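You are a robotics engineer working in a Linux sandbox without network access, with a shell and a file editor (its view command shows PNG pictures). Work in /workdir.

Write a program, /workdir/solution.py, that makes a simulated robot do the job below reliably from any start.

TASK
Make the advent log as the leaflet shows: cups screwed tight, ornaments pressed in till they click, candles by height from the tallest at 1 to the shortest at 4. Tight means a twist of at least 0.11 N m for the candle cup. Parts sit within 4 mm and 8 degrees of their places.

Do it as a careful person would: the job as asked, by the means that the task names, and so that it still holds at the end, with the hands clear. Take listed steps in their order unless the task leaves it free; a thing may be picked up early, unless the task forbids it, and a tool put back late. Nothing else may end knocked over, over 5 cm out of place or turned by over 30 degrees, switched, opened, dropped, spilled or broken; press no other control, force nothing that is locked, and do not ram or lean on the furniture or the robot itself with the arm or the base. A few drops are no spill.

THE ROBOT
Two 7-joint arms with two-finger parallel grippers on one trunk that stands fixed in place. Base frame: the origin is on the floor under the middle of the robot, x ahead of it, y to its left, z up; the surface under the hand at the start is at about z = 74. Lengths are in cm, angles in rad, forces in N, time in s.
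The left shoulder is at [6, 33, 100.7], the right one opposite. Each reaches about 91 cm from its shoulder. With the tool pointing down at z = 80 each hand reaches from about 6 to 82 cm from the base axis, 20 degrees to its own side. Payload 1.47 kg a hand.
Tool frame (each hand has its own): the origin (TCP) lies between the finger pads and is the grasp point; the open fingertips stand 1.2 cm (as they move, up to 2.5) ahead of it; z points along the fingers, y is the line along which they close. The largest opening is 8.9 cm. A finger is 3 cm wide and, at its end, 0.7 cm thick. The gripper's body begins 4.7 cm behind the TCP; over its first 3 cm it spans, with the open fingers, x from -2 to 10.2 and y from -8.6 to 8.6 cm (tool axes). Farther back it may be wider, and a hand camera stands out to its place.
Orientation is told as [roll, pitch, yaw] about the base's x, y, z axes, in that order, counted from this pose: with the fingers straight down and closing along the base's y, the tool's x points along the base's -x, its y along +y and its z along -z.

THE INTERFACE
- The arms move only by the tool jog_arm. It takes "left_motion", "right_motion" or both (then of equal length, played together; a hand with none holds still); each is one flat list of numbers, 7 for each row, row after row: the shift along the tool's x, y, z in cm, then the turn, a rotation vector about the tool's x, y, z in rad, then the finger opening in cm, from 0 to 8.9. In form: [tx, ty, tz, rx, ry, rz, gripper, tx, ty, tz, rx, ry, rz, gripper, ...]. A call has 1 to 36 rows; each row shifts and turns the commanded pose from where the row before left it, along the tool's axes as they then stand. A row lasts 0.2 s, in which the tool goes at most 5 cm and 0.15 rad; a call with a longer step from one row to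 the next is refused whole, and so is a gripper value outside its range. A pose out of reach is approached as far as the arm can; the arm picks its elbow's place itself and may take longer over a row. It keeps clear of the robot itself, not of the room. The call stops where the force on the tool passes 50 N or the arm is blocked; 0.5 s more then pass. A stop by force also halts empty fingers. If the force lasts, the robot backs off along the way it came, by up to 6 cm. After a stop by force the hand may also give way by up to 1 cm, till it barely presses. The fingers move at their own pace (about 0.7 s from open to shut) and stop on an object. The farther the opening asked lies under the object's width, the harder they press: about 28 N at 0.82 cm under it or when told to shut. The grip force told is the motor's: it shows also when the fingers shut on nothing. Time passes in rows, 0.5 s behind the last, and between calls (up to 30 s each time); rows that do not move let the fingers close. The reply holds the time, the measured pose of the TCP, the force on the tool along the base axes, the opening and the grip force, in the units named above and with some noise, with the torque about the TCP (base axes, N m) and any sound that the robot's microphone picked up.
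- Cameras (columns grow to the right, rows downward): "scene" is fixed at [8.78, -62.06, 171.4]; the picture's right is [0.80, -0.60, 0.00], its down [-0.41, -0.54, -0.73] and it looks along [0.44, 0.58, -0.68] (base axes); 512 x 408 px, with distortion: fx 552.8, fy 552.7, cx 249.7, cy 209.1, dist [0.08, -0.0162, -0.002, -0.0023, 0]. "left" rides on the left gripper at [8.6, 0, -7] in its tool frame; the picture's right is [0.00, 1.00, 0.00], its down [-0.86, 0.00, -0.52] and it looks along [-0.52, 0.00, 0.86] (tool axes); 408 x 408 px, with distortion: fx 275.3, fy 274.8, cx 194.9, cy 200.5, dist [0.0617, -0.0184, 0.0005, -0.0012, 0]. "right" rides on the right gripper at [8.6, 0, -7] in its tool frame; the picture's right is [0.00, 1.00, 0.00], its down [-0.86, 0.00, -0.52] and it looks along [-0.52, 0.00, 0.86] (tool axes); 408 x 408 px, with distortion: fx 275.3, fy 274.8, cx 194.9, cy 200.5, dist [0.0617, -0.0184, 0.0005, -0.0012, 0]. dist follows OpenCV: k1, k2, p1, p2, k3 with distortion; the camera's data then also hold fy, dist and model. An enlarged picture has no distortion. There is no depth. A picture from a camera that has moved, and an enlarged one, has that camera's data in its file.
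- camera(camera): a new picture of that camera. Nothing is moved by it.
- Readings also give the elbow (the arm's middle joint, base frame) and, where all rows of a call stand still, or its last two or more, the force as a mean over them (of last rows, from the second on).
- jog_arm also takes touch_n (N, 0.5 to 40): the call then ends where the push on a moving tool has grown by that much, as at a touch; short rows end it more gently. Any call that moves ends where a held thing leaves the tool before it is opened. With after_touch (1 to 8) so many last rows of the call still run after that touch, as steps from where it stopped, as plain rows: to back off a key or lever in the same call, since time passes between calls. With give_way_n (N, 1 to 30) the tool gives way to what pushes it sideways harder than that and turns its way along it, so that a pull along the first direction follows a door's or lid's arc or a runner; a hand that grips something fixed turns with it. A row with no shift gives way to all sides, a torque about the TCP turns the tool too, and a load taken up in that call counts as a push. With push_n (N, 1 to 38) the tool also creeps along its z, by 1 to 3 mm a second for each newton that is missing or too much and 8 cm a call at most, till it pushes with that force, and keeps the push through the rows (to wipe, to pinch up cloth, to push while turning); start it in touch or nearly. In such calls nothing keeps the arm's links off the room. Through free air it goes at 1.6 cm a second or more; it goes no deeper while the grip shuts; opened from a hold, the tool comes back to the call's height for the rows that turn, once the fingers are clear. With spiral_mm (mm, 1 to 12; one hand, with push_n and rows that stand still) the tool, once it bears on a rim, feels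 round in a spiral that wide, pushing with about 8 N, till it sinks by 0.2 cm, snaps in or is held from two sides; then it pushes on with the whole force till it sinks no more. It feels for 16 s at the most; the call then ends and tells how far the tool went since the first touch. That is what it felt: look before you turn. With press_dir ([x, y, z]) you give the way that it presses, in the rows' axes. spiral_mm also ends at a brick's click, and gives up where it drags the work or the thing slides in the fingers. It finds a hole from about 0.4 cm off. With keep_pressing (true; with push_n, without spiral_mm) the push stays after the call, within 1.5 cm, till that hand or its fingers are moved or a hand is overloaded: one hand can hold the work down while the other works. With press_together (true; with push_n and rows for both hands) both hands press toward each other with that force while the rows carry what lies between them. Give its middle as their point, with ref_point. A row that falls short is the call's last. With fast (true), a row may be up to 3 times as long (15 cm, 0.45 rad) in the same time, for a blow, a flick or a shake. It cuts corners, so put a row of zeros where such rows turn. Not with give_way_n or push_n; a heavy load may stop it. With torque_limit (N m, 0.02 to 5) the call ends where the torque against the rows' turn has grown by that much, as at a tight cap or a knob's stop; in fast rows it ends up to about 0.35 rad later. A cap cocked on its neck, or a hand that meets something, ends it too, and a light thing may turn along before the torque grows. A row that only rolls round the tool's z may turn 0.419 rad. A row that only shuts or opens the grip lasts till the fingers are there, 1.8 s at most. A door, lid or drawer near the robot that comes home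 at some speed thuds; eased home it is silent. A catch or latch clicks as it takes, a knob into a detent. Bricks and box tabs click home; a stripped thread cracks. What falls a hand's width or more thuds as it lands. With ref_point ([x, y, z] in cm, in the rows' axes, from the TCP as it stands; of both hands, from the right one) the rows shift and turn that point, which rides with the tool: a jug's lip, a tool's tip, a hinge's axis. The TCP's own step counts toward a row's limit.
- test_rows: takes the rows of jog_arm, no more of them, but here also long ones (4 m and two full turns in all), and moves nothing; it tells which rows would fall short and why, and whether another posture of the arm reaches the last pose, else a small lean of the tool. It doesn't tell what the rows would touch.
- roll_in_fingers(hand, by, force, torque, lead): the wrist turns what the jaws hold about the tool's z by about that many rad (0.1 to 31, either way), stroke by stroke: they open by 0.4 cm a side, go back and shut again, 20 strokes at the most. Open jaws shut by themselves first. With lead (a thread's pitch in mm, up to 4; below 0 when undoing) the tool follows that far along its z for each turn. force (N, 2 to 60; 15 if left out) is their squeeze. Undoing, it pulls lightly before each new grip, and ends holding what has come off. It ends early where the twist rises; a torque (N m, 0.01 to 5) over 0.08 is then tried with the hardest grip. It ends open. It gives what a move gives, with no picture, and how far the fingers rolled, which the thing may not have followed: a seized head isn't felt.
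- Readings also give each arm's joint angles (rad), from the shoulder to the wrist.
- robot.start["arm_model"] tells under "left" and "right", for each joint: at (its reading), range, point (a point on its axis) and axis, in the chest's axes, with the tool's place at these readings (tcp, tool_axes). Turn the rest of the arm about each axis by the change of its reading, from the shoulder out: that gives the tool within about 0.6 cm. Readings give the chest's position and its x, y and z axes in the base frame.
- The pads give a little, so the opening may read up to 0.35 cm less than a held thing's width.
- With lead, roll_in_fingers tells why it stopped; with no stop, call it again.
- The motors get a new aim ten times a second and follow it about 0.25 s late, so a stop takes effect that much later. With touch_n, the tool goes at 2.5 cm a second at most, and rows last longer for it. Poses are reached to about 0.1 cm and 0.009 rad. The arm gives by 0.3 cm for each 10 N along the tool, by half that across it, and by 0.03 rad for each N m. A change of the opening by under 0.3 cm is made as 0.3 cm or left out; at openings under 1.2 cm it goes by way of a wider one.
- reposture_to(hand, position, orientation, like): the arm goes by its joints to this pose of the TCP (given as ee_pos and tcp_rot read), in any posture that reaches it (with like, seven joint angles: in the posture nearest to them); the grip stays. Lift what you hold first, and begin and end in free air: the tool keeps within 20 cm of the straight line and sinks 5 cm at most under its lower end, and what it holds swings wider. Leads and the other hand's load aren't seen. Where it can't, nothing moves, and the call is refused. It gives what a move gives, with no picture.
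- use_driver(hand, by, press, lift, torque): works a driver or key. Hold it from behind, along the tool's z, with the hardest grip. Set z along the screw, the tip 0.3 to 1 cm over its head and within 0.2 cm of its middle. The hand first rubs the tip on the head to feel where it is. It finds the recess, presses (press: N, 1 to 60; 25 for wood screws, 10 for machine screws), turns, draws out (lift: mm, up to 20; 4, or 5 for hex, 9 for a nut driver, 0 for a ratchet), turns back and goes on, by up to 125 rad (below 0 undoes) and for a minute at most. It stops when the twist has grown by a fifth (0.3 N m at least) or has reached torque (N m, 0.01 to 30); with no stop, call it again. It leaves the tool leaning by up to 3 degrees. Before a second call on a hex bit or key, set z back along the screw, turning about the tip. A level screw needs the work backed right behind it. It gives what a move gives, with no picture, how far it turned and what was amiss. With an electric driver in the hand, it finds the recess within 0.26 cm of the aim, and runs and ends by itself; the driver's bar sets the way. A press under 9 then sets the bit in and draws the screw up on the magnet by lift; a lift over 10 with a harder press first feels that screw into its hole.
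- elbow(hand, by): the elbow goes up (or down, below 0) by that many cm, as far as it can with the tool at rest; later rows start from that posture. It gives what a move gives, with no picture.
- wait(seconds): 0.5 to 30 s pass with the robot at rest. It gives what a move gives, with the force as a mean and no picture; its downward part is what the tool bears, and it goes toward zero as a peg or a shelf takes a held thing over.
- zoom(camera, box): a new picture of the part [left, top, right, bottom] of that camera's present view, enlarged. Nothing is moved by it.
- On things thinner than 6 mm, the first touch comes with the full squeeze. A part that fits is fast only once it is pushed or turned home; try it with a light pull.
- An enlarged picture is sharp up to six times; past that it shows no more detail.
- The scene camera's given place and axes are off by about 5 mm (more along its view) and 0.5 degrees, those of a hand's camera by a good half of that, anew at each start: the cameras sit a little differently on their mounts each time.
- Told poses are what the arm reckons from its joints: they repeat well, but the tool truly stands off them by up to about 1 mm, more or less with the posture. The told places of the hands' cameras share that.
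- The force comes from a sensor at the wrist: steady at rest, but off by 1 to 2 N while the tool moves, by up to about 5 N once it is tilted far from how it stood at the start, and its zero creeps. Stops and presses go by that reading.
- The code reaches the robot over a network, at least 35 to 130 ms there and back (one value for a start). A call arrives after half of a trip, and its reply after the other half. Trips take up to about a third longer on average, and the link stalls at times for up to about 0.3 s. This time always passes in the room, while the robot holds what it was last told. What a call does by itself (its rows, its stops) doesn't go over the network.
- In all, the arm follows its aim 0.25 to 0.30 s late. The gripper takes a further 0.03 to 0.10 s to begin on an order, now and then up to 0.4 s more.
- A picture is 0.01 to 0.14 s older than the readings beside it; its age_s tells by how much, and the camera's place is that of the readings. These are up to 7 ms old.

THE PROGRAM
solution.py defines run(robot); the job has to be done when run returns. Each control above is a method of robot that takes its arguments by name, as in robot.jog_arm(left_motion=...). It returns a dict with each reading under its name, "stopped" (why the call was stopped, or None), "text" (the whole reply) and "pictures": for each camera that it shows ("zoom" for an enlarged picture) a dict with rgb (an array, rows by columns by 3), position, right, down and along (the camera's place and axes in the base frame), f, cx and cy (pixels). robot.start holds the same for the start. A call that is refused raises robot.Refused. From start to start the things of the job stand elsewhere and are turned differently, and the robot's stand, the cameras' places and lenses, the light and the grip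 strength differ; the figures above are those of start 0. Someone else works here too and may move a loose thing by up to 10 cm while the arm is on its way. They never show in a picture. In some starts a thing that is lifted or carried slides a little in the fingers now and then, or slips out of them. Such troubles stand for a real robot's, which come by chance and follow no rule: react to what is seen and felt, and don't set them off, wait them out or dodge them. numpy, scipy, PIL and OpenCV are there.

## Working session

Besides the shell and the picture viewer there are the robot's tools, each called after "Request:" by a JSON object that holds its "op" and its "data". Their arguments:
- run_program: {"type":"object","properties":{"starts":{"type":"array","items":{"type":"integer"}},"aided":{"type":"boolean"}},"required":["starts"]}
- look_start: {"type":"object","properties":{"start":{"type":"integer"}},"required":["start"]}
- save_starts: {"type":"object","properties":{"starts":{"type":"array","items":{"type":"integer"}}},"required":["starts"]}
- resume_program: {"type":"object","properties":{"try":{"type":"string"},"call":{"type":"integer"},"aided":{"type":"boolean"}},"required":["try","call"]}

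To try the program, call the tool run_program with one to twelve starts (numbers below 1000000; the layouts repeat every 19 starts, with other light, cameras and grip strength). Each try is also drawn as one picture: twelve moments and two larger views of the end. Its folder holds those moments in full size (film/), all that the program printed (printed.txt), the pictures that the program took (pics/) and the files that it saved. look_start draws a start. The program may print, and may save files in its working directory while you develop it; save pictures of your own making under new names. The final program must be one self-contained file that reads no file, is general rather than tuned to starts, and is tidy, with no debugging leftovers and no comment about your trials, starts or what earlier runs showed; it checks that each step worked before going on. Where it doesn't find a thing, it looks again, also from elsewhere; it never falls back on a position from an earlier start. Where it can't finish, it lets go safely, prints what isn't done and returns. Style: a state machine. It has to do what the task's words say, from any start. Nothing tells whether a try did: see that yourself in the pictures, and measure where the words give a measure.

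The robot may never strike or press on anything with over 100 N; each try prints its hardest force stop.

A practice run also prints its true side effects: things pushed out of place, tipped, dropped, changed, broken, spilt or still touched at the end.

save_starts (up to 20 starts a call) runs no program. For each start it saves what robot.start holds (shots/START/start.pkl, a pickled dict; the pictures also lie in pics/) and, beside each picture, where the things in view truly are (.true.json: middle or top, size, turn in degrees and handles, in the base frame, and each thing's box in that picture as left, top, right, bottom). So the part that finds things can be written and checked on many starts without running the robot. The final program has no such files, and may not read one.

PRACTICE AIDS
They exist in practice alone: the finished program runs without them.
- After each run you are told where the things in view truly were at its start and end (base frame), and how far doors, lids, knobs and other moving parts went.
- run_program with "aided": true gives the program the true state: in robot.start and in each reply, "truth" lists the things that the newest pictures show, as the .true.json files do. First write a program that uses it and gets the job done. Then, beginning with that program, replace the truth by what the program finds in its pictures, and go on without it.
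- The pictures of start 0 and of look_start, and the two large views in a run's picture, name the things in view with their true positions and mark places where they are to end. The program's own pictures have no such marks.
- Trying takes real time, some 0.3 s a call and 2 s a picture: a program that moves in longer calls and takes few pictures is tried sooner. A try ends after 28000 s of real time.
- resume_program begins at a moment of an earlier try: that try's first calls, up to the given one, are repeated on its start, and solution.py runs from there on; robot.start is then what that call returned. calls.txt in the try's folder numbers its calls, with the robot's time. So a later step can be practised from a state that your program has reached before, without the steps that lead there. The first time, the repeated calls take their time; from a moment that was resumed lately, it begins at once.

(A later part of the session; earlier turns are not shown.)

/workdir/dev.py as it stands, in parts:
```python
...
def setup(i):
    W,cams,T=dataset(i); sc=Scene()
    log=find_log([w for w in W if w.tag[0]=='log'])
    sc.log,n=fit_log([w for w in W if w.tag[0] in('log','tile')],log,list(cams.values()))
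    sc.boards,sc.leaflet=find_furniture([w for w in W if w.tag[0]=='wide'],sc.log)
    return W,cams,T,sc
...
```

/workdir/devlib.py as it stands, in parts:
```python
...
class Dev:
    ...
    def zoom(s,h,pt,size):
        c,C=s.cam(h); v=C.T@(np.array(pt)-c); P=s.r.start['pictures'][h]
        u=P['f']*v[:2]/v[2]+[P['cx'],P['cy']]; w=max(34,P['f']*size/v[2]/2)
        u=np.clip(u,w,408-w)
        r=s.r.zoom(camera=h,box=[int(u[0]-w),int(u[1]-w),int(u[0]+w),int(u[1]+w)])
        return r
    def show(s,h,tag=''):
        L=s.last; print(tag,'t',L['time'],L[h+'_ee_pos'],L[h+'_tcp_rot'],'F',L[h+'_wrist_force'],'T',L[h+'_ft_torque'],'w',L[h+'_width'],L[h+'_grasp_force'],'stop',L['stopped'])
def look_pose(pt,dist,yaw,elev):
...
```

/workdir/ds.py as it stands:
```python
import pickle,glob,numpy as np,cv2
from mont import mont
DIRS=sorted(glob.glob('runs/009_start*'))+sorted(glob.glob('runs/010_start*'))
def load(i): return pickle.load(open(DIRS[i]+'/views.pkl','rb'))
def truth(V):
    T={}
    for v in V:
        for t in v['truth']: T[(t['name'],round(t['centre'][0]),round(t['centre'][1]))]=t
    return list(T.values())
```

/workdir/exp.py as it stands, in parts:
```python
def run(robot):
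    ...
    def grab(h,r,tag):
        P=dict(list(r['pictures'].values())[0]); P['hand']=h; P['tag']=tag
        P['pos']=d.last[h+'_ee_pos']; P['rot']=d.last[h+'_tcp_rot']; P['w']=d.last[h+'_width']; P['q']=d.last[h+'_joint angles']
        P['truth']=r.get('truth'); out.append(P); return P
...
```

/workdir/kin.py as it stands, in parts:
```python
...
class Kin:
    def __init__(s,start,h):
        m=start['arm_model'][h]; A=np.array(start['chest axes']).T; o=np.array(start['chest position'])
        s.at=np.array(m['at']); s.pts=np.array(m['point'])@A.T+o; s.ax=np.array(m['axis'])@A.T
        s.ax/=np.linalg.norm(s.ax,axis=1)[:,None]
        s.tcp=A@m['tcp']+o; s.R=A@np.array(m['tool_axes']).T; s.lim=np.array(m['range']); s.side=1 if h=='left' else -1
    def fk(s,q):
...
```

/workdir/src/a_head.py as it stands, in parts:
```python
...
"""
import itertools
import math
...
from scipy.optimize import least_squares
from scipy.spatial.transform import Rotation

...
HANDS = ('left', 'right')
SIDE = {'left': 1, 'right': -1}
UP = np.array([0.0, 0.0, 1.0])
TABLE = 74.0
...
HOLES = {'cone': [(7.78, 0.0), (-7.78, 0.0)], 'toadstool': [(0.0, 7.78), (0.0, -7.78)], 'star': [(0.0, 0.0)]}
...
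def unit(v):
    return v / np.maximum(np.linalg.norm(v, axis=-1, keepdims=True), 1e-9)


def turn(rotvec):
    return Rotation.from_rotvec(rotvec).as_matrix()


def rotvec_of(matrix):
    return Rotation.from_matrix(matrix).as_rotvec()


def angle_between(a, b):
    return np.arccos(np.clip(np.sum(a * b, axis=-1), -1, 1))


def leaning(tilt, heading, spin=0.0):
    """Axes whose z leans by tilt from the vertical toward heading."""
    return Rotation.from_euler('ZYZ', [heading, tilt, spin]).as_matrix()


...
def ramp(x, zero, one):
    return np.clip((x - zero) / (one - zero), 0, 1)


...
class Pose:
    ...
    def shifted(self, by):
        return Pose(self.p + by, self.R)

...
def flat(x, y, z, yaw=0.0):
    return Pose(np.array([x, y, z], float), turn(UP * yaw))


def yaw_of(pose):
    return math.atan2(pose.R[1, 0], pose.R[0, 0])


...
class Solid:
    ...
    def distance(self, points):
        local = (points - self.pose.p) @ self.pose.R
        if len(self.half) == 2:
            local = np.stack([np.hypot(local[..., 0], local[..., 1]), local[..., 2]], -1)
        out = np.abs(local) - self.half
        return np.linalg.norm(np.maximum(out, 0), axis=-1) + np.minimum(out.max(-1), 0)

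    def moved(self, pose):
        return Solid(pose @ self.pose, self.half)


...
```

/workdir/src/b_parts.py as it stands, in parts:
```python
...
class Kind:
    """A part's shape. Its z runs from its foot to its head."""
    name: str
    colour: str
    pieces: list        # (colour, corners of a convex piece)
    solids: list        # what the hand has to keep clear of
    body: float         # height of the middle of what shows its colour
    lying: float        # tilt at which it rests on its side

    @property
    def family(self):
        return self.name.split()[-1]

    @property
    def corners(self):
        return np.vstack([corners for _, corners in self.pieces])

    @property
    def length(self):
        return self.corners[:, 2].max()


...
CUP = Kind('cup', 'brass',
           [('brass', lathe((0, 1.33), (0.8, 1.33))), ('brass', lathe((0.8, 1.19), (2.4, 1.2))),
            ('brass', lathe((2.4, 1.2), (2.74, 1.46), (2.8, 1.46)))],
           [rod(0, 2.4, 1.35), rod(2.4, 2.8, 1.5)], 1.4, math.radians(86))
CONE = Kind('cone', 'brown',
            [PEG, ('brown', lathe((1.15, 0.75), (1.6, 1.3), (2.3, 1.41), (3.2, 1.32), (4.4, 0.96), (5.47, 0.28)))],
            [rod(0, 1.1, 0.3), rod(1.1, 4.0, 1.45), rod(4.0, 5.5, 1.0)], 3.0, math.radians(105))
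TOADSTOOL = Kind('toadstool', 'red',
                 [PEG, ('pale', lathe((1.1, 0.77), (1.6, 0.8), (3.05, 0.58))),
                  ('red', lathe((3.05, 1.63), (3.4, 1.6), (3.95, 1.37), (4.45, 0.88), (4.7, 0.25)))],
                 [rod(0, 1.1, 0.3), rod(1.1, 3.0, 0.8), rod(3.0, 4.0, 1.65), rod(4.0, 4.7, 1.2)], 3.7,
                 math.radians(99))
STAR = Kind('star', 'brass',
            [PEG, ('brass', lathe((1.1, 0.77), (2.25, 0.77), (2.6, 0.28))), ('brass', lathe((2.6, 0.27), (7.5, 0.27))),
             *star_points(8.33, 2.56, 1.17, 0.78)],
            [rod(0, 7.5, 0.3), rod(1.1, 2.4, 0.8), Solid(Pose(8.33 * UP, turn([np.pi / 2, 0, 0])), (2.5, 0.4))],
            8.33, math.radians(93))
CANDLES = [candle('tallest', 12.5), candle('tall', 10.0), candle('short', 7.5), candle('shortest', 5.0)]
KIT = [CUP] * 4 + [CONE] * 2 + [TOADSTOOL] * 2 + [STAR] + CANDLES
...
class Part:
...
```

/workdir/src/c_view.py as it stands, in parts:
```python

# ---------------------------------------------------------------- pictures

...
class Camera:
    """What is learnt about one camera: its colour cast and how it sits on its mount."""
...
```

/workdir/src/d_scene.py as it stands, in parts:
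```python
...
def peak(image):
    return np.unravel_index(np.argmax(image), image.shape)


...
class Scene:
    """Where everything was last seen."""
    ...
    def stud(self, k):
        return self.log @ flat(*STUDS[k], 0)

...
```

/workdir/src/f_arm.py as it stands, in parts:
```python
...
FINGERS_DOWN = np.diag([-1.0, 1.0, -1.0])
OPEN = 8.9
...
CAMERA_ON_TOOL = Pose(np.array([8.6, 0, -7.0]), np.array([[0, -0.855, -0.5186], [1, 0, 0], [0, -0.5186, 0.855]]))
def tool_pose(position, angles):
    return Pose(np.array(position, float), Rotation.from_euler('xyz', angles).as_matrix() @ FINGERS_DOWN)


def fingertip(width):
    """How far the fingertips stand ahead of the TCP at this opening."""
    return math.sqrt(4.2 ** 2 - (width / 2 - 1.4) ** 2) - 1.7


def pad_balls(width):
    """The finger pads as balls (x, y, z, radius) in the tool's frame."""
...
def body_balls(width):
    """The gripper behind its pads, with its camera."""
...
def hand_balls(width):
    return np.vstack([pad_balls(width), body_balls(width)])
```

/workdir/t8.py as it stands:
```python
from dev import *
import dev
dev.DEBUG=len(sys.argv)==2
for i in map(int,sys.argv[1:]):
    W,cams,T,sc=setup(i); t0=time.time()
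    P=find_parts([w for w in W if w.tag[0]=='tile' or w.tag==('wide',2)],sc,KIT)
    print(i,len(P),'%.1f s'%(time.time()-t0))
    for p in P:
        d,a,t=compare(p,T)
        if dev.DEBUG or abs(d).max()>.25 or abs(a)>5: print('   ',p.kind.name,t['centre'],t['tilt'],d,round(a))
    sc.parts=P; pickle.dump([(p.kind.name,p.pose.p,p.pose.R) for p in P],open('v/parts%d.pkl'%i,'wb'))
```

```bash
cd /workdir
cat >> src/f_arm.py <<'E'


def placed_balls(balls, p, R):
    """Balls of the tool's frame in the room, for one pose or for many."""
    centres = balls[:, :3] @ np.swapaxes(R, -1, -2) + p[..., None, :]
    return np.concatenate([centres, np.broadcast_to(balls[:, 3:], centres.shape[:-1] + (1,))], -1)


class Linkage:
    """One arm's kinematics, for many postures at once."""

    def __init__(self, start, hand):
        model, axes = start['arm_model'][hand], np.array(start['chest axes']).T
        chest = Pose(np.array(start['chest position'], float), axes)
        self.side, self.at, self.limits = SIDE[hand], np.array(model['at']), np.array(model['range'])
        self.points, self.axes = chest(model['point']), unit(np.array(model['axis']) @ axes.T)
        self.tool = chest @ Pose(np.array(model['tcp']), turn(rotvec_of(np.array(model['tool_axes']).T)))
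        self.cross = np.array([np.cross(np.eye(3), axis) for axis in self.axes])
        self.shoulder = self.points[0]

    def forward(self, q):
        """The tool's place and axes, and a point and the axis of each joint."""
        R, t = np.tile(np.eye(3), (len(q), 1, 1)), np.zeros((len(q), 3))
        points, axes = [], []
        for point, axis, K, angle in zip(self.points, self.axes, self.cross, (q - self.at).T[..., None, None]):
            points.append(R @ point + t)
            axes.append(R @ axis)
            R = R @ (np.eye(3) + np.sin(angle) * K + (1 - np.cos(angle)) * (K @ K))
            t = points[-1] - R @ point
        return R @ self.tool.p + t, R @ self.tool.R, np.stack(points, 1), np.stack(axes, 1)

    def tool_at(self, q):
        p, R, _, _ = self.forward(q[None])
        return Pose(p[0], R[0])

    def jacobian(self, q):
        p, R, points, axes = self.forward(q)
        return p, R, np.concatenate([np.cross(axes, p[:, None] - points), axes], 2).transpose(0, 2, 1)

    def inverse(self, p, R, near=None):
        """Elbow-up postures for these tool poses, and which of them reach their pose."""
        if near is None:
            wrist = p - 24 * R[:, :, 2] - self.shoulder
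            q = np.tile([0, 0.4, 0, 1.5, 0, 1.1, 0], (len(p), 1))
            q[:, 0] = -self.side * np.arctan2(wrist[:, 1], wrist[:, 0])
            twist = np.swapaxes(self.forward(q)[1], 1, 2) @ R
            sense = np.sign(self.axes[6] @ self.tool.axis)
            q[:, 6] = sense * np.arctan2(twist[:, 1, 0] - twist[:, 0, 1], twist[:, 0, 0] + twist[:, 1, 1])
        else:
            q = np.array(np.broadcast_to(near, (len(p), 7)))
        scale = np.array([1, 1, 1, 20, 20, 20.0])
        for _ in range(12):
            here, axes, J = self.jacobian(q)
            error = np.c_[p - here, rotvec_of(R @ np.swapaxes(axes, 1, 2))] * scale
            J = J * scale[:, None] * [1, 1, 0, 1, 1, 1, 1]
            step = (np.swapaxes(J, 1, 2) @ np.linalg.solve(J @ np.swapaxes(J, 1, 2) + np.eye(6), error[..., None]))[..., 0]
            q += step * np.minimum(1, 0.6 / (np.abs(step).max(1, keepdims=True) + 1e-9))
        if near is None:
            q[:, 6] = (q[:, 6] + np.pi) % (2 * np.pi) - np.pi
        return q, np.linalg.norm(error, axis=1) < 0.05

    def strain(self, q):
        """How awkward postures are: 0 for easy ones, infinite near a limit, a stretched arm or a straight wrist."""
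        spare = np.minimum(q - self.limits[:, 0], self.limits[:, 1] - q).min(1)
        stretch, wrist = q[:, 3] - 0.65, np.abs(q[:, 5]) - 0.25
        strain = ramp(spare, 0.5, 0.15) + 2 * ramp(stretch, 0.45, 0) + ramp(wrist, 0.35, 0) + ramp(abs(q[:, 4]), 1, 2)
        return np.where((spare > 0.15) & (stretch > 0) & (wrist > 0) & (q[:, 1] > -1.2), strain, np.inf)

    def arm_balls(self, q):
        """The arm from the elbow to the flange, as balls."""
        p, R, points, axes = self.forward(q)
        elbow, wrist = points[:, 3], points[:, 5]
        bend = wrist + axes[:, 4] * np.sum((elbow - wrist) * axes[:, 4], 1, keepdims=True)
        centres = [elbow, *(wrist + (bend - wrist) * k for k in (0, 0.2, 0.4, 0.6, 0.8)),
                   p - 22 * R[:, :, 2], p - 27 * R[:, :, 2], (elbow + self.shoulder) / 2]
        radii = np.broadcast_to(np.array([7.5, 6, 6, 6, 6.5, 7, 5, 5, 7.5])[:, None], (len(q), 9, 1))
        return np.concatenate([np.stack(centres, 1), radii], 2)


class Arm(Linkage):
    """One arm with its readings, its gripper and its camera."""

    def __init__(self, robot, hand):
        super().__init__(robot.start, hand)
        self.robot, self.hand, self.camera, self.opening = robot, hand, Camera(), OPEN
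        self.lens = robot.start['pictures'][hand]
        self.read(robot.start)

    def read(self, reply):
        self.pose = tool_pose(reply[self.hand + '_ee_pos'], reply[self.hand + '_tcp_rot'])
        self.q, self.force, self.torque = (np.array(reply[f'{self.hand}_{name}'])
                                           for name in ('joint angles', 'wrist_force', 'ft_torque'))
        self.width, self.stopped, self.text = reply[self.hand + '_width'], reply.get('stopped'), reply.get('text', '')
        return not self.stopped

    @property
    def balls(self):
        return np.vstack([placed_balls(hand_balls(self.width), self.pose.p, self.pose.R), self.arm_balls(self.q[None])[0]])

    @property
    def eye(self):
        return self.pose @ CAMERA_ON_TOOL @ self.camera.mount

    def heard(self, *sounds):
        return any(sound in line for line in self.text.splitlines() if line.startswith('heard') for sound in sounds)

    def jog(self, steps, **options):
        """Runs steps (shift and turn along the tool's axes); False if the robot stopped before their end."""
        for first in range(0, len(steps), 36):
            rows = [float(x) for step in steps[first:first + 36] for x in (*step, self.opening)]
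            if not self.read(self.robot.jog_arm(**{self.hand + '_motion': rows}, **options)):
                return False
        return True

    def move(self, *poses, step=2.5, **options):
        """Goes straight to each pose in turn."""
        steps, here = [], self.pose
        for pose in poses:
            shift, twist = pose.p - here.p, rotvec_of(here.R.T @ pose.R)
            count = max(1, math.ceil(max(np.linalg.norm(shift) / step, np.linalg.norm(twist) / 0.12)))
            steps += [[*((here.R @ turn(twist * k / count)).T @ shift / count), *(twist / count)] for k in range(count)]
            here = pose
        return self.jog(steps, **options)

    def rest(self, rows=2, **options):
        return self.jog([[0] * 6] * rows, **options)

    def grip(self, opening):
        self.opening = float(np.clip(opening, 0, OPEN))
        return self.rest(1)

    def take_posture(self, q):
        pose = self.tool_at(q)
        angles = Rotation.from_matrix(pose.R @ FINGERS_DOWN).as_euler('xyz')
        return self.read(self.robot.reposture_to(hand=self.hand, position=pose.p.tolist(), orientation=angles.tolist(),
                                                 like=q.tolist()))

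    def picture(self, box):
        return self.robot.zoom(camera=self.hand, box=[int(round(x)) for x in box])['pictures']['zoom']

    def box_round(self, point, size):
        """The part of the camera's picture that shows that many cm round a point; None if it is out of view."""
        local, side = self.eye.inverse()(point), self.lens['rgb'].shape[0]
        middle = self.lens['f'] * local[:2] / max(local[2], 1e-3) + [self.lens['cx'], self.lens['cy']]
        if local[2] < 3 or middle.min() < 0 or middle.max() > side:
            return None
        half = np.clip(self.lens['f'] * size / local[2] / 2, side / 12, side / 2)
        middle = np.clip(middle, half, side - half)
        return [*(middle - half), *(middle + half)]
E
cat > src/g_plan.py <<'E'


# ---------------------------------------------------------------- room to move

PAD_MARGIN, BODY_MARGIN, ARM_MARGIN = 0.15, 0.5, 1.0
SIDE_LIMIT, FAR_LIMIT = 56.0, 97.0
FAR = 4.0


class Room:
    """What an arm has to keep clear of."""

    def __init__(self, solids, balls=np.zeros((0, 4))):
        self.solids, self.balls = solids, balls

    def gap(self, balls):
        """The least distance of each set of balls from anything, up to FAR."""
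        x, y, z, radius = balls.reshape(-1, 4).T.astype(np.float32)
        gap = np.minimum(np.minimum(z - TABLE + 0.05, np.minimum(SIDE_LIMIT - y, FAR_LIMIT - x)) - radius, FAR)
        points, low, size = np.stack([x, y, z], 1), z - radius - FAR, radius + FAR
        for solid in self.solids:
            extent = np.abs(solid.pose.R) @ (solid.half if len(solid.half) == 3 else (solid.half[0], *solid.half))
            (cx, cy, cz), (ex, ey, ez) = solid.pose.p, extent
            near = np.flatnonzero((low < cz + ez) & (abs(x - cx) < size + ex) & (abs(y - cy) < size + ey))
            gap[near] = np.minimum(gap[near], solid.distance(points[near]) - radius[near])
        if len(self.balls):
            near = np.flatnonzero((radius > 1.5) & np.all(abs(points - self.balls[:, :3].mean(0))
                                                         < np.ptp(self.balls[:, :3], axis=0) + 12, 1))
            apart = cdist(points[near], self.balls[:, :3]) - self.balls[:, 3] - 1.5
            gap[near] = np.minimum(gap[near], apart.min(1, initial=FAR) - radius[near])
        return gap.reshape(balls.shape[:-1]).min(-1)


def padded_hand(width, load=None):
    """The hand's balls with their margins, and those of what it holds."""
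    balls = [pad_balls(width) + [0, 0, 0, PAD_MARGIN], body_balls(width) + [0, 0, 0, BODY_MARGIN]]
    return np.vstack(balls + ([] if load is None else [load]))


def part_balls(kind, pose):
    """A part in that pose, as balls."""
    balls = []
    for solid in kind.solids:
        radius, half = solid.half
        reach = max(half - radius / 2, 0)
        centres = (pose @ solid.pose)(np.outer(np.linspace(-reach, reach, 1 + math.ceil(2 * reach)), UP))
        balls.append(np.c_[centres, np.full(len(centres), radius)])
    return np.vstack(balls)


def posture_gaps(arm, room, q, hand):
    p, R, _, _ = arm.forward(q)
    return np.minimum(room.gap(placed_balls(hand, p, R)), room.gap(arm.arm_balls(q)) - ARM_MARGIN)


def postures(arm, room, p, R):
    """For tool poses: a posture for each, and its strain (infinite where there is none with room for the arm)."""
    q, reached = arm.inverse(p, R)
    reached &= room.gap(arm.arm_balls(q)) > ARM_MARGIN
    return q, np.where(reached, arm.strain(q), np.inf)


def line_posture(arm, room, q, goal, hand=None):
    """The posture after a straight move of the tool from posture q; None if the move does not work."""
    p = np.linspace(arm.tool_at(q).p, goal.p, 5)[1:]
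    R = np.tile(goal.R, (len(p), 1, 1))
    path, reached = arm.inverse(p, R, q)
    inside = np.all((path > arm.limits[:, 0] + 0.03) & (path < arm.limits[:, 1] - 0.03)) and path[:, 3].min() > 0.5
    clear = hand is None or room.gap(placed_balls(hand, p, R)).min() > -0.05
    return path[-1] if reached.all() and inside and clear else None


def raised(arm, q, height):
    """A posture with the tool that much higher, drawn back toward the shoulder as far as it has to be."""
    if not height:
        return q
    pose = arm.tool_at(q)
    back = unit((arm.shoulder - pose.p) * [1, 1, 0])
    p = pose.p + UP * height + np.outer([0, 2, 4, 7, 10, 14], back)
    options, reached = arm.inverse(p, np.tile(pose.R, (len(p), 1, 1)), q)
    reached &= (options[:, 3] > 0.6) & np.all((options > arm.limits[:, 0] + 0.02) & (options < arm.limits[:, 1] - 0.02), 1)
    return options[reached.argmax()] if reached.any() else None


def find_way(arm, room, start, goal, hand):
    """Postures to pass, joint by joint, from start to goal over all things; None if there is no way."""
    ends = posture_gaps(arm, room, np.array([start, goal]), hand)
    for up, down in sorted(itertools.product((0, 3, 6, 10, 15, 22), repeat=2), key=sum):
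        stops = [start, raised(arm, start, up), raised(arm, goal, down), goal]
        if any(q is None for q in stops):
            continue
        path = np.vstack([np.linspace(a, b, 2 + int(np.abs(b - a).max() / 0.04)) for a, b in zip(stops, stops[1:])])
        gone = np.cumsum(np.r_[0, np.linalg.norm(np.diff(arm.forward(path)[0], axis=0), axis=1)])
        wanted = np.minimum(np.minimum(ends[0] + 0.15 * gone, ends[1] + 0.15 * (gone[-1] - gone)) - 0.5, 2.0)
        if np.all(posture_gaps(arm, room, path, hand) > wanted):
            return [q for q, before in zip(stops[1:], stops) if q is not before]
    return None


def viewpoint(point, distance, yaw, elevation):
    """The tool pose whose camera looks at the point from that distance and direction."""
    R = turn(UP * yaw) @ turn([0, elevation - math.asin(CAMERA_ON_TOOL.axis[2]), 0]) @ FINGERS_DOWN
    return Pose(point - R @ (CAMERA_ON_TOOL.axis * distance + CAMERA_ON_TOOL.p), R)


# ---------------------------------------------------------------- ways to hold a part

SPINS = np.radians(np.arange(0, 360, 15))
LEANS = (0, 10, 20, 32, 45, 55, 65, 75, 87, 100, 115, 130, 145, 160, 180)
BACK_OFF = 7.0


@dataclass
class Grip:
    """A place on a part where the pads can close."""
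    height: float
    width: float
    depths: tuple       # how far the fingertips may reach past it
    spins: tuple = None  # from which sides; None for all
    cost: float = 0.0


def grips_of(kind):
    if kind is STAR:
        return [Grip(8.3, 0.79, (1.0, 2.0), (0, 180)), Grip(9.12, 4.87, (0.15, 0.28, 0.8), (90, 270), 1.0),
                Grip(4.4, 0.55, (0.35, 1.0), None, 1.0), Grip(1.7, 1.55, (0.3, 0.55, 1.0), None, 1.5)]
    if kind in CANDLES:
        return [Grip(max(kind.length - 2.6, 3.0), 1.97, (0.5, 1.0, 1.6))]
    return [{CUP: Grip(2.7, 2.9, (0.6, 1.2, 1.9)), CONE: Grip(2.5, 2.88, (0.5, 0.85, 1.2)),
             TOADSTOOL: Grip(3.2, 3.28, (0.5, 1.0, 1.5))}[kind]]


@dataclass
class Holds:
    """Tool poses in a part's frame: one row for each way to hold it, one column for each spin round its axis."""
    p: np.ndarray
    R: np.ndarray
    width: np.ndarray
    cost: np.ndarray

    @classmethod
    def spun(cls, poses, widths, costs):
        spins = turn(np.outer(SPINS, UP))
        return cls(np.einsum('sij,hj->hsi', spins, [pose.p for pose in poses]),
                   spins @ np.array([pose.R for pose in poses])[:, None], np.array(widths), np.array(costs))

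    @property
    def lean(self):
        return angle_between(self.R[:, 0, :, 2], -UP)

    def pose(self, index):
        return Pose(self.p[index], self.R[index])


@functools.cache
def holds_of(kind):
    poses, widths, costs = [], [], []
    for grip in grips_of(kind):
        for lean, side, depth, off in itertools.product(LEANS, (0, np.pi), grip.depths, (0, -0.7, 0.7)):
            if not (lean in (0, 180) and (side or off)):
                R = turn([0, math.radians(lean), 0]) @ FINGERS_DOWN @ turn(UP * side)
                poses.append(Pose(UP * grip.height - R @ [off, 0, fingertip(grip.width) - depth], R))
                widths.append(grip.width)
                cost = grip.cost + 0.4 / depth + abs(off) + min(lean, 90) / 25
                costs.append([cost if not grip.spins or round(math.degrees(spin)) in grip.spins else np.inf for spin in SPINS])
    holds = Holds.spun(poses, widths, costs)
    for width in set(widths):
        rows = holds.width == width
        balls = placed_balls(padded_hand(width + 0.6), holds.p[rows], holds.R[rows])
        gap = np.min([solid.distance(balls[..., :3]) for solid in kind.solids], 0) - balls[..., 3]
        holds.cost[rows] += np.where(gap.min(-1) > -0.05, 0, np.inf)
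    return holds


class Station:
    """What each hold costs one arm with the part in one pose, and the posture and opening that go with it."""

    def __init__(self, arm, room, pose, holds, wanted):
        self.arm, self.room, self.pose, self.holds = arm, room, pose, holds
        p, R = pose(holds.p), pose.R @ holds.R
        self.cost, self.opening = np.full(p.shape[:2], np.inf), np.zeros(p.shape[:2])
        self.q = np.zeros((*p.shape[:2], 7))
        wanted = wanted & (R[..., 2, 2] < -0.1) & (np.linalg.norm(p - 24 * R[..., 2] - arm.shoulder, axis=-1) < 73)
        for width in set(holds.width):
            rows = wanted & (holds.width == width)[:, None]
            rows[rows] = Room([]).gap(placed_balls(padded_hand(width)[::2], p[rows], R[rows])) > 0
            shut = room.gap(placed_balls(padded_hand(width), p[rows], R[rows]))
            rows[rows], shut = shut > 0, shut[shut > 0]
            for play, price in ((0.7, 1.5), (1.5, 0.0)):
                gap = np.minimum(shut, room.gap(placed_balls(padded_hand(width + play), p[rows], R[rows])))
                cost = np.where(gap > 0, price + 1.5 * ramp(gap, 0.5, 0), np.inf)
                self.opening[rows] = np.where(cost < self.cost[rows], width + play, self.opening[rows])
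                self.cost[rows] = np.minimum(cost, self.cost[rows])
        rows = np.isfinite(self.cost)
        if rows.any():
            self.q[rows], strain = postures(arm, room, p[rows], R[rows])
            self.cost[rows] += strain

    def tool(self, index):
        return self.pose @ self.holds.pose(index)

    def works(self, index, lift):
        """Whether the open hand can come and go along its axis, and the shut hand straight up."""
        tool, q = self.tool(index), self.q[index]
        if (line_posture(self.arm, self.room, q, tool.shifted(-BACK_OFF * tool.axis), padded_hand(self.opening[index])) is None
                or line_posture(self.arm, self.room, q, tool.shifted(UP * lift), padded_hand(self.holds.width[index[0]])) is None):
            self.cost[index] = np.inf
        return np.isfinite(self.cost[index])


@dataclass
class Goal:
    """A pose to bring a part to."""
    pose: Pose
    slot: object = None
    cost: float = 0.0
    same_side: bool = False     # the part may not be spun round its own axis


@dataclass
class Transfer:
    cost: float
    part: Part
    goal: Goal
    pick: Station
    take: tuple
    place: Station
    put: tuple


def lift_of(kind):
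    return 3.6 if kind in CANDLES else 2.8


def best_transfer(part, goal, pick, place):
    """The cheapest hold that works both where the part is and at its goal; None if there is none."""
    for _ in range(60):
        cost = (pick.cost + pick.holds.cost)[:, :, None] + place.cost[:, None, :]
        cost = cost + 0.15 * np.abs(pick.q[:, :, None, 6] - place.q[:, None, :, 6])
        if goal.same_side:
            cost = np.where((np.arange(len(SPINS))[:, None] - np.arange(len(SPINS))) % (len(SPINS) // 2), np.inf, cost)
        hold, take, put = peak(-cost)
        if not np.isfinite(cost[hold, take, put]):
            break
        if pick.works((hold, take), lift_of(part.kind)) and place.works((hold, put), lift_of(part.kind)):
            return Transfer(cost[hold, take, put] + goal.cost, part, goal, pick, (hold, take), place, (hold, put))
    return None
E
sed -i 's/^import itertools/import functools\nimport itertools/; s/^from scipy.spatial.transform/from scipy.spatial.distance import cdist\nfrom scipy.spatial.transform/' src/a_head.py
python3 - <<'E'
s=open('/workdir/src/b_parts.py').read()
s=s.replace('''    @property
    def solids(self):
        return [solid.moved(self.pose) for solid in self.kind.solids]
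''','''    @property
    def solids(self):
        return [solid.moved(self.pose) for solid in self.kind.solids]

    @property
    def frame(self):
        """Its pose; for a round part, spun so that y is level."""
        if self.kind is STAR:
            return self.pose
        return Pose(self.pose.p, leaning(self.tilt, math.atan2(self.pose.axis[1], self.pose.axis[0])))
''')
open('/workdir/src/b_parts.py','w').write(s)
E
cat > t12.py <<'E'
from dev import *
F={}
for l in pickle.load(open('v/fits.pkl','rb')).items():
    for o in l[1]: F.setdefault(o[0],[]).append((l[0],o[1],o[2],o[3]))
K={k.name:k for k in KIT}; SC={}
for i in range(19):
    W,cams,T,sc=setup(i)
    for n,t,p,R in F[i]:
        k=K[n]; po=Pose(p,R); c=np.array(t['centre'])
        if t['tilt']==0: po=flat(c[0],c[1],t['foot_top_z'][0],yaw_of(po))
        else:
            low=po(k.corners)[:,2].min(); po=po.shifted(UP*(74.02-low))
        sc.parts.append((n,po.p,po.R))
    SC[i]=((sc.log.p,sc.log.R),[(b.p,b.R) for b in sc.boards],(sc.leaflet.p,sc.leaflet.R),sc.parts); print(i,len(sc.parts),end=' ')
pickle.dump(SC,open('v/scenes.pkl','wb'))
E
python3 t12.py
cat >> dev.py <<'E'
def scene_of(i):
    l,b,f,P=pickle.load(open('/workdir/v/scenes.pkl','rb'))[i]; K={k.name:k for k in KIT}
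    return Scene(Pose(*l),[Pose(*x) for x in b],Pose(*f),[Part(K[n],Pose(p,R)) for n,p,R in P])
class FakeRobot:
    def __init__(s,i): s.start=pickle.load(open('/workdir/shots/%d/start.pkl'%i,'rb'))
E
cat > t13.py <<'E'
from dev import *
for i in map(int,sys.argv[1:]):
    sc=scene_of(i); rb=FakeRobot(i); arms=[Arm(rb,h) for h in HANDS]; t0=time.time()
    print('layout',i,sc.log.p[:2])
    for fam in ('cup','cone','toadstool','star','candle'):
        todo=[p for p in sc.parts if p.kind.family==fam]
        free={'cup':[sc.stud(k).shifted(UP*.3) for k in range(4)],'candle':[sc.stud(k).shifted(UP*1.2) for k in range(4)]}.get(fam) or [sc.log@flat(*h,-1.1,np.pi/2) for h in HOLES[fam]]
        slots=list(enumerate(free))
        while todo:
            best=None;info=[]
            for p in todo:
                room=Room(sc.platforms+sc.leaflet_solids+[s for o in sc.parts if o is not p for s in o.solids]); H=holds_of(p.kind)
                for a in arms:
                    pick=Station(a,room,p.frame,H,np.isfinite(H.cost)); ok=np.isfinite(pick.cost).any(1)
                    info.append((p.middle.round().tolist(),round(np.degrees(p.tilt)),a.hand,np.unique(np.degrees(H.lean[ok]).round()).tolist()))
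                    if not ok.any(): continue
                    for k,g in slots:
                        if fam=='candle' and CANDLES[k] is not p.kind: continue
                        t=best_transfer(p,Goal(g,k),pick,Station(a,room,g,H,ok[:,None]))
                        if t and (not best or t.cost<best.cost): best=t
            if not best:
                print('   NONE',fam,[x for x in info if x[3]] or info)
                for p in todo: sc.parts.remove(p)
                break
            p=best.part; H=best.pick.holds
            if p.tilt>.1 or H.lean[best.take[0]]>.01 or best.cost>3: print('  ',p.kind.name,p.middle.round(),round(np.degrees(p.tilt)),best.pick.arm.hand,'slot',best.goal.slot,'lean',round(np.degrees(H.lean[best.take[0]])),'w',H.width[best.take[0]],'cost %.1f = %.1f %.1f %.1f'%(best.cost,H.cost[best.take],best.pick.cost[best.take],best.place.cost[best.put]))
            p.pose=best.goal.pose; todo.remove(p); slots=[s for s in slots if s[0]!=best.goal.slot]
    print('   %.1f s'%(time.time()-t0))
E
(python3 t13.py 0 1 2 3 4 5 6 7 8 > v/o1.txt &  python3 t13.py 9 10 11 12 13 14 15 16 17 18 > v/o2.txt; wait); cat v/o1.txt v/o2.txt
```

```text
0 13 1 13 2 13 3 13 4 13 5 13 6 13 7 13 8 13 9 13 10 13 11 13 12 13 13 13 14 13 15 13 16 13 17 13 18 13 layout 0 [66.118  6.504]
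   cup [ 73. -10.  77.] 0 right slot 2 lean 10 w 2.9 cost 0.7 = 0.7 0.0 0.0
   cup [ 76. -25.  77.] 0 right slot 1 lean 20 w 2.9 cost 1.1 = 1.1 0.0 0.0
   cone [ 67. -23.  78.] 0 right slot 0 lean 32 w 2.88 cost 3.5 = 2.8 0.3 0.3
   toadstool [ 66. -11.  78.] 0 left slot 0 lean 20 w 3.28 cost 1.3 = 1.2 0.0 0.0
   star [ 73. -16.  83.] 0 right slot 0 lean 10 w 0.79 cost 1.0 = 0.8 0.0 0.0
   tallest candle [72. 32. 81.] 0 left slot 0 lean 20 w 1.97 cost 1.2 = 1.2 0.0 0.0
   short candle [77. 34. 78.] 0 left slot 2 lean 10 w 1.97 cost 1.2 = 1.2 0.0 0.0
   tall candle [71. 26. 79.] 0 left slot 1 lean 20 w 1.97 cost 1.2 = 1.2 0.0 0.0
   15.5 s
layout 1 [59.832 -6.976]
   cup [48. 14. 75.] 88 right slot 1 lean 32 w 2.9 cost 3.5 = 2.6 0.7 0.0
   NONE cup [([71.0, -24.0, 76.0], 83, 'right', [87.0, 100.0, 115.0])]
   NONE cone [([53.0, -20.0, 75.0], 107, 'left', [115.0, 130.0]), ([53.0, -20.0, 75.0], 107, 'right', [65.0, 75.0, 87.0, 100.0, 115.0])]
   tallest candle [69. 17. 81.] 0 left slot 0 lean 10 w 1.97 cost 1.2 = 1.2 0.0 0.0
   tall candle [68. 11. 79.] 0 left slot 1 lean 20 w 1.97 cost 1.2 = 1.2 0.0 0.0
   10.6 s
layout 2 [62.356  8.912]
   NONE cup [([75.0, -25.0, 75.0], 84, 'right', [87.0, 100.0, 115.0, 130.0])]
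   cone [ 59. -26.  77.] 2 right slot 0 lean 20 w 2.88 cost 2.9 = 1.6 0.4 0.7
   toadstool [ 46. -22.  76.] 101 left slot 0 lean 45 w 3.28 cost 5.9 = 3.3 0.8 1.4
   star [ 66. -15.  83.] 0 right slot 0 lean 10 w 0.79 cost 0.9 = 0.8 0.0 0.0
   13.7 s
layout 3 [59.027 -5.796]
   cup [ 68. -44.  76.] 77 right slot 0 lean 45 w 2.9 cost 2.7 = 2.5 0.1 0.0
   cup [57. 30. 75.] 87 left slot 3 lean 55 w 2.9 cost 3.9 = 3.6 0.2 0.0
   NONE cone [([52.0, -43.0, 75.0], 108, 'right', [45.0, 55.0, 65.0, 75.0, 115.0, 130.0])]
   NONE toadstool [([44.0, -25.0, 75.0], 156, 'left', [145.0, 160.0, 180.0]), ([44.0, -25.0, 75.0], 156, 'right', [100.0, 115.0, 130.0, 145.0, 160.0, 180.0])]
   tall candle [67. 11. 79.] 0 left slot 1 lean 20 w 1.97 cost 1.2 = 1.2 0.0 0.0
   13.3 s
layout 4 [62.336  3.142]
   NONE cup [([80.0, -29.0, 76.0], 80, 'right', [87.0, 100.0, 115.0])]
   NONE cone [([46.0, -20.0, 75.0], 107, 'left', [87.0, 100.0, 115.0, 130.0, 145.0, 160.0]), ([46.0, -20.0, 75.0], 107, 'right', [45.0, 55.0, 65.0, 75.0, 87.0, 100.0, 115.0, 130.0, 145.0, 160.0])]
   NONE toadstool [([56.0, -34.0, 75.0], 127, 'left', [65.0, 75.0, 87.0]), ([56.0, -34.0, 75.0], 127, 'right', [65.0, 75.0, 87.0, 100.0, 115.0, 130.0, 145.0, 160.0])]
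   tallest candle [75. 30. 81.] 0 left slot 0 lean 20 w 1.97 cost 1.2 = 1.2 0.0 0.0
   short candle [75. 36. 78.] 0 left slot 2 lean 20 w 1.97 cost 1.2 = 1.2 0.0 0.0
   tall candle [76. 24. 79.] 0 left slot 1 lean 20 w 1.97 cost 1.2 = 1.2 0.0 0.0
   11.5 s
layout 5 [60.098 -0.744]
   NONE cup [([74.0, -21.0, 75.0], 86, 'right', [100.0])]
   cone [ 47. -21.  75.] 88 right slot 1 lean 75 w 2.88 cost 6.5 = 4.5 1.3 0.6
   NONE cone [([75.0, -34.0, 75.0], 109, 'right', [75.0, 87.0, 100.0, 115.0, 130.0, 145.0])]
   tall candle [67. 16. 79.] 0 left slot 1 lean 10 w 1.97 cost 1.2 = 1.2 0.0 0.0
   15.8 s
layout 6 [63.996 -7.113]
   cup [60. 13. 77.] 0 right slot 2 lean 10 w 2.9 cost 0.7 = 0.7 0.0 0.0
   cup [ 78. -25.  75.] 0 right slot 1 lean 10 w 2.9 cost 2.6 = 1.1 1.5 0.0
   NONE cone [([83.0, -43.0, 75.0], 108, 'right', [115.0, 130.0, 145.0, 160.0])]
   toadstool [ 59. -37.  78.] 0 right slot 1 lean 10 w 3.28 cost 0.9 = 0.8 0.0 0.0
   tall candle [72. 13. 79.] 0 left slot 1 lean 20 w 1.97 cost 1.2 = 1.2 0.0 0.0
   short candle [77. 26. 78.] 0 left slot 2 lean 20 w 1.97 cost 1.5 = 1.2 0.0 0.1
   shortest candle [64. 18. 77.] 0 left slot 3 lean 10 w 1.97 cost 1.9 = 1.2 0.0 0.7
   13.6 s
layout 7 [52.834  8.224]
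   NONE cup [([57.0, 45.0, 76.0], 75, 'left', [75.0, 87.0, 100.0, 115.0, 130.0])]
   NONE cone [([78.0, -22.0, 75.0], 108, 'right', [87.0, 100.0, 115.0, 130.0])]
   17.2 s
layout 8 [59.506  2.622]
   NONE cup [([79.0, -19.0, 75.0], 84, 'right', [100.0])]
   cone [ 66. -27.  78.] 0 right slot 0 lean 10 w 2.88 cost 1.2 = 1.2 0.0 0.0
   NONE toadstool [([52.0, -19.0, 75.0], 127, 'left', [115.0, 130.0, 145.0]), ([52.0, -19.0, 75.0], 127, 'right', [75.0, 87.0, 100.0, 115.0, 130.0, 145.0, 160.0])]
   tallest candle [75. 27. 81.] 0 left slot 0 lean 10 w 1.97 cost 1.2 = 1.2 0.0 0.0
   short candle [76. 32. 78.] 0 left slot 2 lean 10 w 1.97 cost 1.2 = 1.2 0.0 0.0
   tall candle [73. 21. 79.] 0 left slot 1 lean 20 w 1.97 cost 1.2 = 1.2 0.0 0.0
   11.8 s
layout 9 [65.253  4.997]
   cup [ 73. -14.  77.] 0 right slot 1 lean 10 w 2.9 cost 0.8 = 0.7 0.0 0.0
   cup [53. 26. 75.] 87 left slot 0 lean 32 w 2.9 cost 5.1 = 2.6 2.3 0.0
   NONE cone [([67.0, -8.0, 76.0], 77, 'left', [55.0, 65.0, 75.0, 87.0]), ([67.0, -8.0, 76.0], 77, 'right', [55.0, 65.0, 75.0, 87.0, 100.0, 115.0]), ([83.0, -23.0, 75.0], 107, 'right', [115.0])]
   NONE toadstool [([54.0, -10.0, 76.0], 99, 'left', [87.0]), ([54.0, -10.0, 76.0], 99, 'right', [65.0, 75.0, 87.0])]
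   star [ 72. -20.  83.] 0 right slot 0 lean 10 w 0.79 cost 0.9 = 0.8 0.0 0.0
   tallest candle [73. 28. 81.] 0 left slot 0 lean 10 w 1.97 cost 1.2 = 1.2 0.0 0.0
   tall candle [72. 22. 79.] 0 left slot 1 lean 20 w 1.97 cost 1.2 = 1.2 0.0 0.0
   10.5 s
layout 10 [63.5    4.738]
   NONE cup [([78.0, -22.0, 75.0], 86, 'right', [100.0, 115.0])]
   NONE cone [([59.0, -10.0, 75.0], 108, 'left', [100.0, 115.0, 130.0, 145.0, 160.0]), ([59.0, -10.0, 75.0], 108, 'right', [87.0, 100.0, 115.0, 130.0, 160.0])]
   toadstool [ 64. -17.  78.] 0 left slot 0 lean 20 w 3.28 cost 1.3 = 1.2 0.0 0.1
   NONE star [([70.0, -5.0, 76.0], 77, 'right', [75.0, 87.0, 100.0])]
   tallest candle [75. 27. 81.] 0 left slot 0 lean 20 w 1.97 cost 1.2 = 1.2 0.0 0.0
   tall candle [74. 21. 79.] 0 left slot 1 lean 20 w 1.97 cost 1.2 = 1.2 0.0 0.0
   11.5 s
layout 11 [59.379  5.104]
   NONE cup [([74.0, -28.0, 76.0], 83, 'right', [87.0, 100.0, 115.0, 130.0])]
   toadstool [ 53. -29.  78.] 0 right slot 0 lean 10 w 3.28 cost 0.9 = 0.8 0.0 0.0
   NONE star [([70.0, -8.0, 75.0], 92, 'left', [100.0]), ([70.0, -8.0, 75.0], 92, 'right', [75.0, 87.0, 100.0])]
   14.8 s
layout 12 [62.959 -1.615]
   cup [ 70. -17.  77.] 0 right slot 0 lean 10 w 2.9 cost 1.5 = 1.3 0.1 0.0
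   NONE cone [([64.0, -38.0, 75.0], 109, 'right', [55.0, 65.0, 75.0, 87.0, 100.0, 115.0, 130.0])]
   NONE star [([69.0, -15.0, 76.0], 79, 'left', []), ([69.0, -15.0, 76.0], 79, 'right', [])]
   tallest candle [66. 22. 81.] 0 left slot 0 lean 10 w 1.97 cost 1.2 = 1.2 0.0 0.0
   tall candle [66. 16. 79.] 0 left slot 1 lean 20 w 1.97 cost 1.2 = 1.2 0.0 0.0
   16.6 s
layout 13 [64.842  3.843]
   cup [54. 19. 76.] 39 right slot 1 lean 10 w 2.9 cost 0.9 = 0.7 0.0 0.0
   NONE cup [([63.0, 40.0, 75.0], 86, 'left', [75.0, 87.0, 100.0, 115.0, 130.0])]
   cone [ 59. -16.  78.] 0 left slot 0 lean 10 w 2.88 cost 1.3 = 1.2 0.0 0.1
   toadstool [ 50. -23.  76.] 97 left slot 0 lean 32 w 3.28 cost 4.3 = 2.8 0.9 0.5
   NONE star [([86.0, -24.0, 75.0], 93, 'right', [100.0, 115.0])]
   tallest candle [72. 27. 81.] 0 left slot 0 lean 10 w 1.97 cost 1.2 = 1.2 0.0 0.0
   tall candle [72. 21. 79.] 0 left slot 1 lean 10 w 1.97 cost 1.2 = 1.2 0.0 0.0
   short candle [76. 37. 78.] 0 left slot 2 lean 20 w 1.97 cost 1.2 = 1.2 0.0 0.0
   13.3 s
layout 14 [61.515  8.51 ]
   cup [46. 27. 75.] 86 right slot 0 lean 32 w 2.9 cost 3.2 = 2.6 0.5 0.0
   NONE cup [([75.0, -21.0, 76.0], 82, 'right', [87.0, 100.0, 130.0])]
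   NONE cone [([49.0, -8.0, 75.0], 88, 'left', []), ([49.0, -8.0, 75.0], 88, 'right', [])]
   toadstool [ 49. -25.  76.] 100 left slot 0 lean 45 w 3.28 cost 5.9 = 2.6 2.6 0.5
   star [ 67. -15.  83.] 0 right slot 0 lean 10 w 0.79 cost 0.9 = 0.8 0.0 0.0
   11.2 s
layout 15 [61.292 -1.32 ]
   NONE cup [([74.0, -32.0, 75.0], 84, 'right', [87.0, 100.0, 130.0])]
   NONE cone [([62.0, -37.0, 75.0], 109, 'right', [65.0, 75.0, 87.0, 100.0, 115.0])]
   NONE star [([74.0, -19.0, 75.0], 93, 'left', []), ([74.0, -19.0, 75.0], 93, 'right', [])]
   tallest candle [67. 22. 81.] 0 left slot 0 lean 20 w 1.97 cost 1.2 = 1.2 0.0 0.0
   tall candle [67. 16. 79.] 0 left slot 1 lean 20 w 1.97 cost 1.2 = 1.2 0.0 0.0
   15.1 s
layout 16 [59.858 -6.966]
   cup [ 69. -20.  76.] 45 right slot 1 lean 0 w 2.9 cost 0.9 = 0.3 0.5 0.0
   cup [54. 11. 76.] 83 left slot 3 lean 65 w 2.9 cost 3.4 = 3.3 0.0 0.0
   NONE cone [([47.0, -30.0, 75.0], 108, 'left', [45.0, 55.0, 65.0, 75.0, 87.0, 100.0]), ([47.0, -30.0, 75.0], 108, 'right', [55.0, 65.0, 75.0, 87.0, 100.0, 115.0, 130.0, 145.0])]
   NONE star [([49.0, -21.0, 75.0], 92, 'left', [87.0, 100.0]), ([49.0, -21.0, 75.0], 92, 'right', [87.0, 100.0])]
   tallest candle [68. 20. 81.] 0 left slot 0 lean 20 w 1.97 cost 1.2 = 1.2 0.0 0.0
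   tall candle [66. 14. 79.] 0 left slot 1 lean 20 w 1.97 cost 1.2 = 1.2 0.0 0.0
   15.4 s
layout 17 [68.69  3.31]
   cup [62. 34. 77.] 0 left slot 0 lean 10 w 2.9 cost 0.8 = 0.7 0.0 0.0
   NONE cup [([80.0, -16.0, 75.0], 90, 'left', []), ([80.0, -16.0, 75.0], 90, 'right', [])]
   cone [ 51. -13.  75.] 87 right slot 0 lean 65 w 2.88 cost 7.4 = 4.1 1.7 1.1
   NONE toadstool [([52.0, -18.0, 75.0], 157, 'left', [145.0, 160.0, 180.0]), ([52.0, -18.0, 75.0], 157, 'right', [100.0, 115.0, 130.0, 145.0, 160.0, 180.0]), ([62.0, -31.0, 76.0], 102, 'right', [115.0])]
   star [ 72. -21.  83.] 0 right slot 0 lean 10 w 0.79 cost 1.1 = 0.8 0.0 0.1
   tallest candle [74. 28. 81.] 0 left slot 0 lean 20 w 1.97 cost 1.2 = 1.2 0.0 0.0
   tall candle [74. 22. 79.] 0 left slot 1 lean 20 w 1.97 cost 1.3 = 1.2 0.0 0.0
   9.3 s
layout 18 [57.08   0.294]
   cup [ 69. -39.  75.] 83 right slot 2 lean 65 w 2.9 cost 3.5 = 3.3 0.0 0.0
   NONE cone [([72.0, -10.0, 75.0], 107, 'left', [75.0, 87.0]), ([72.0, -10.0, 75.0], 107, 'right', [75.0, 87.0, 100.0, 115.0])]
   NONE toadstool [([74.0, -25.0, 75.0], 176, 'right', [115.0, 130.0, 160.0, 180.0])]
   14.4 s
```

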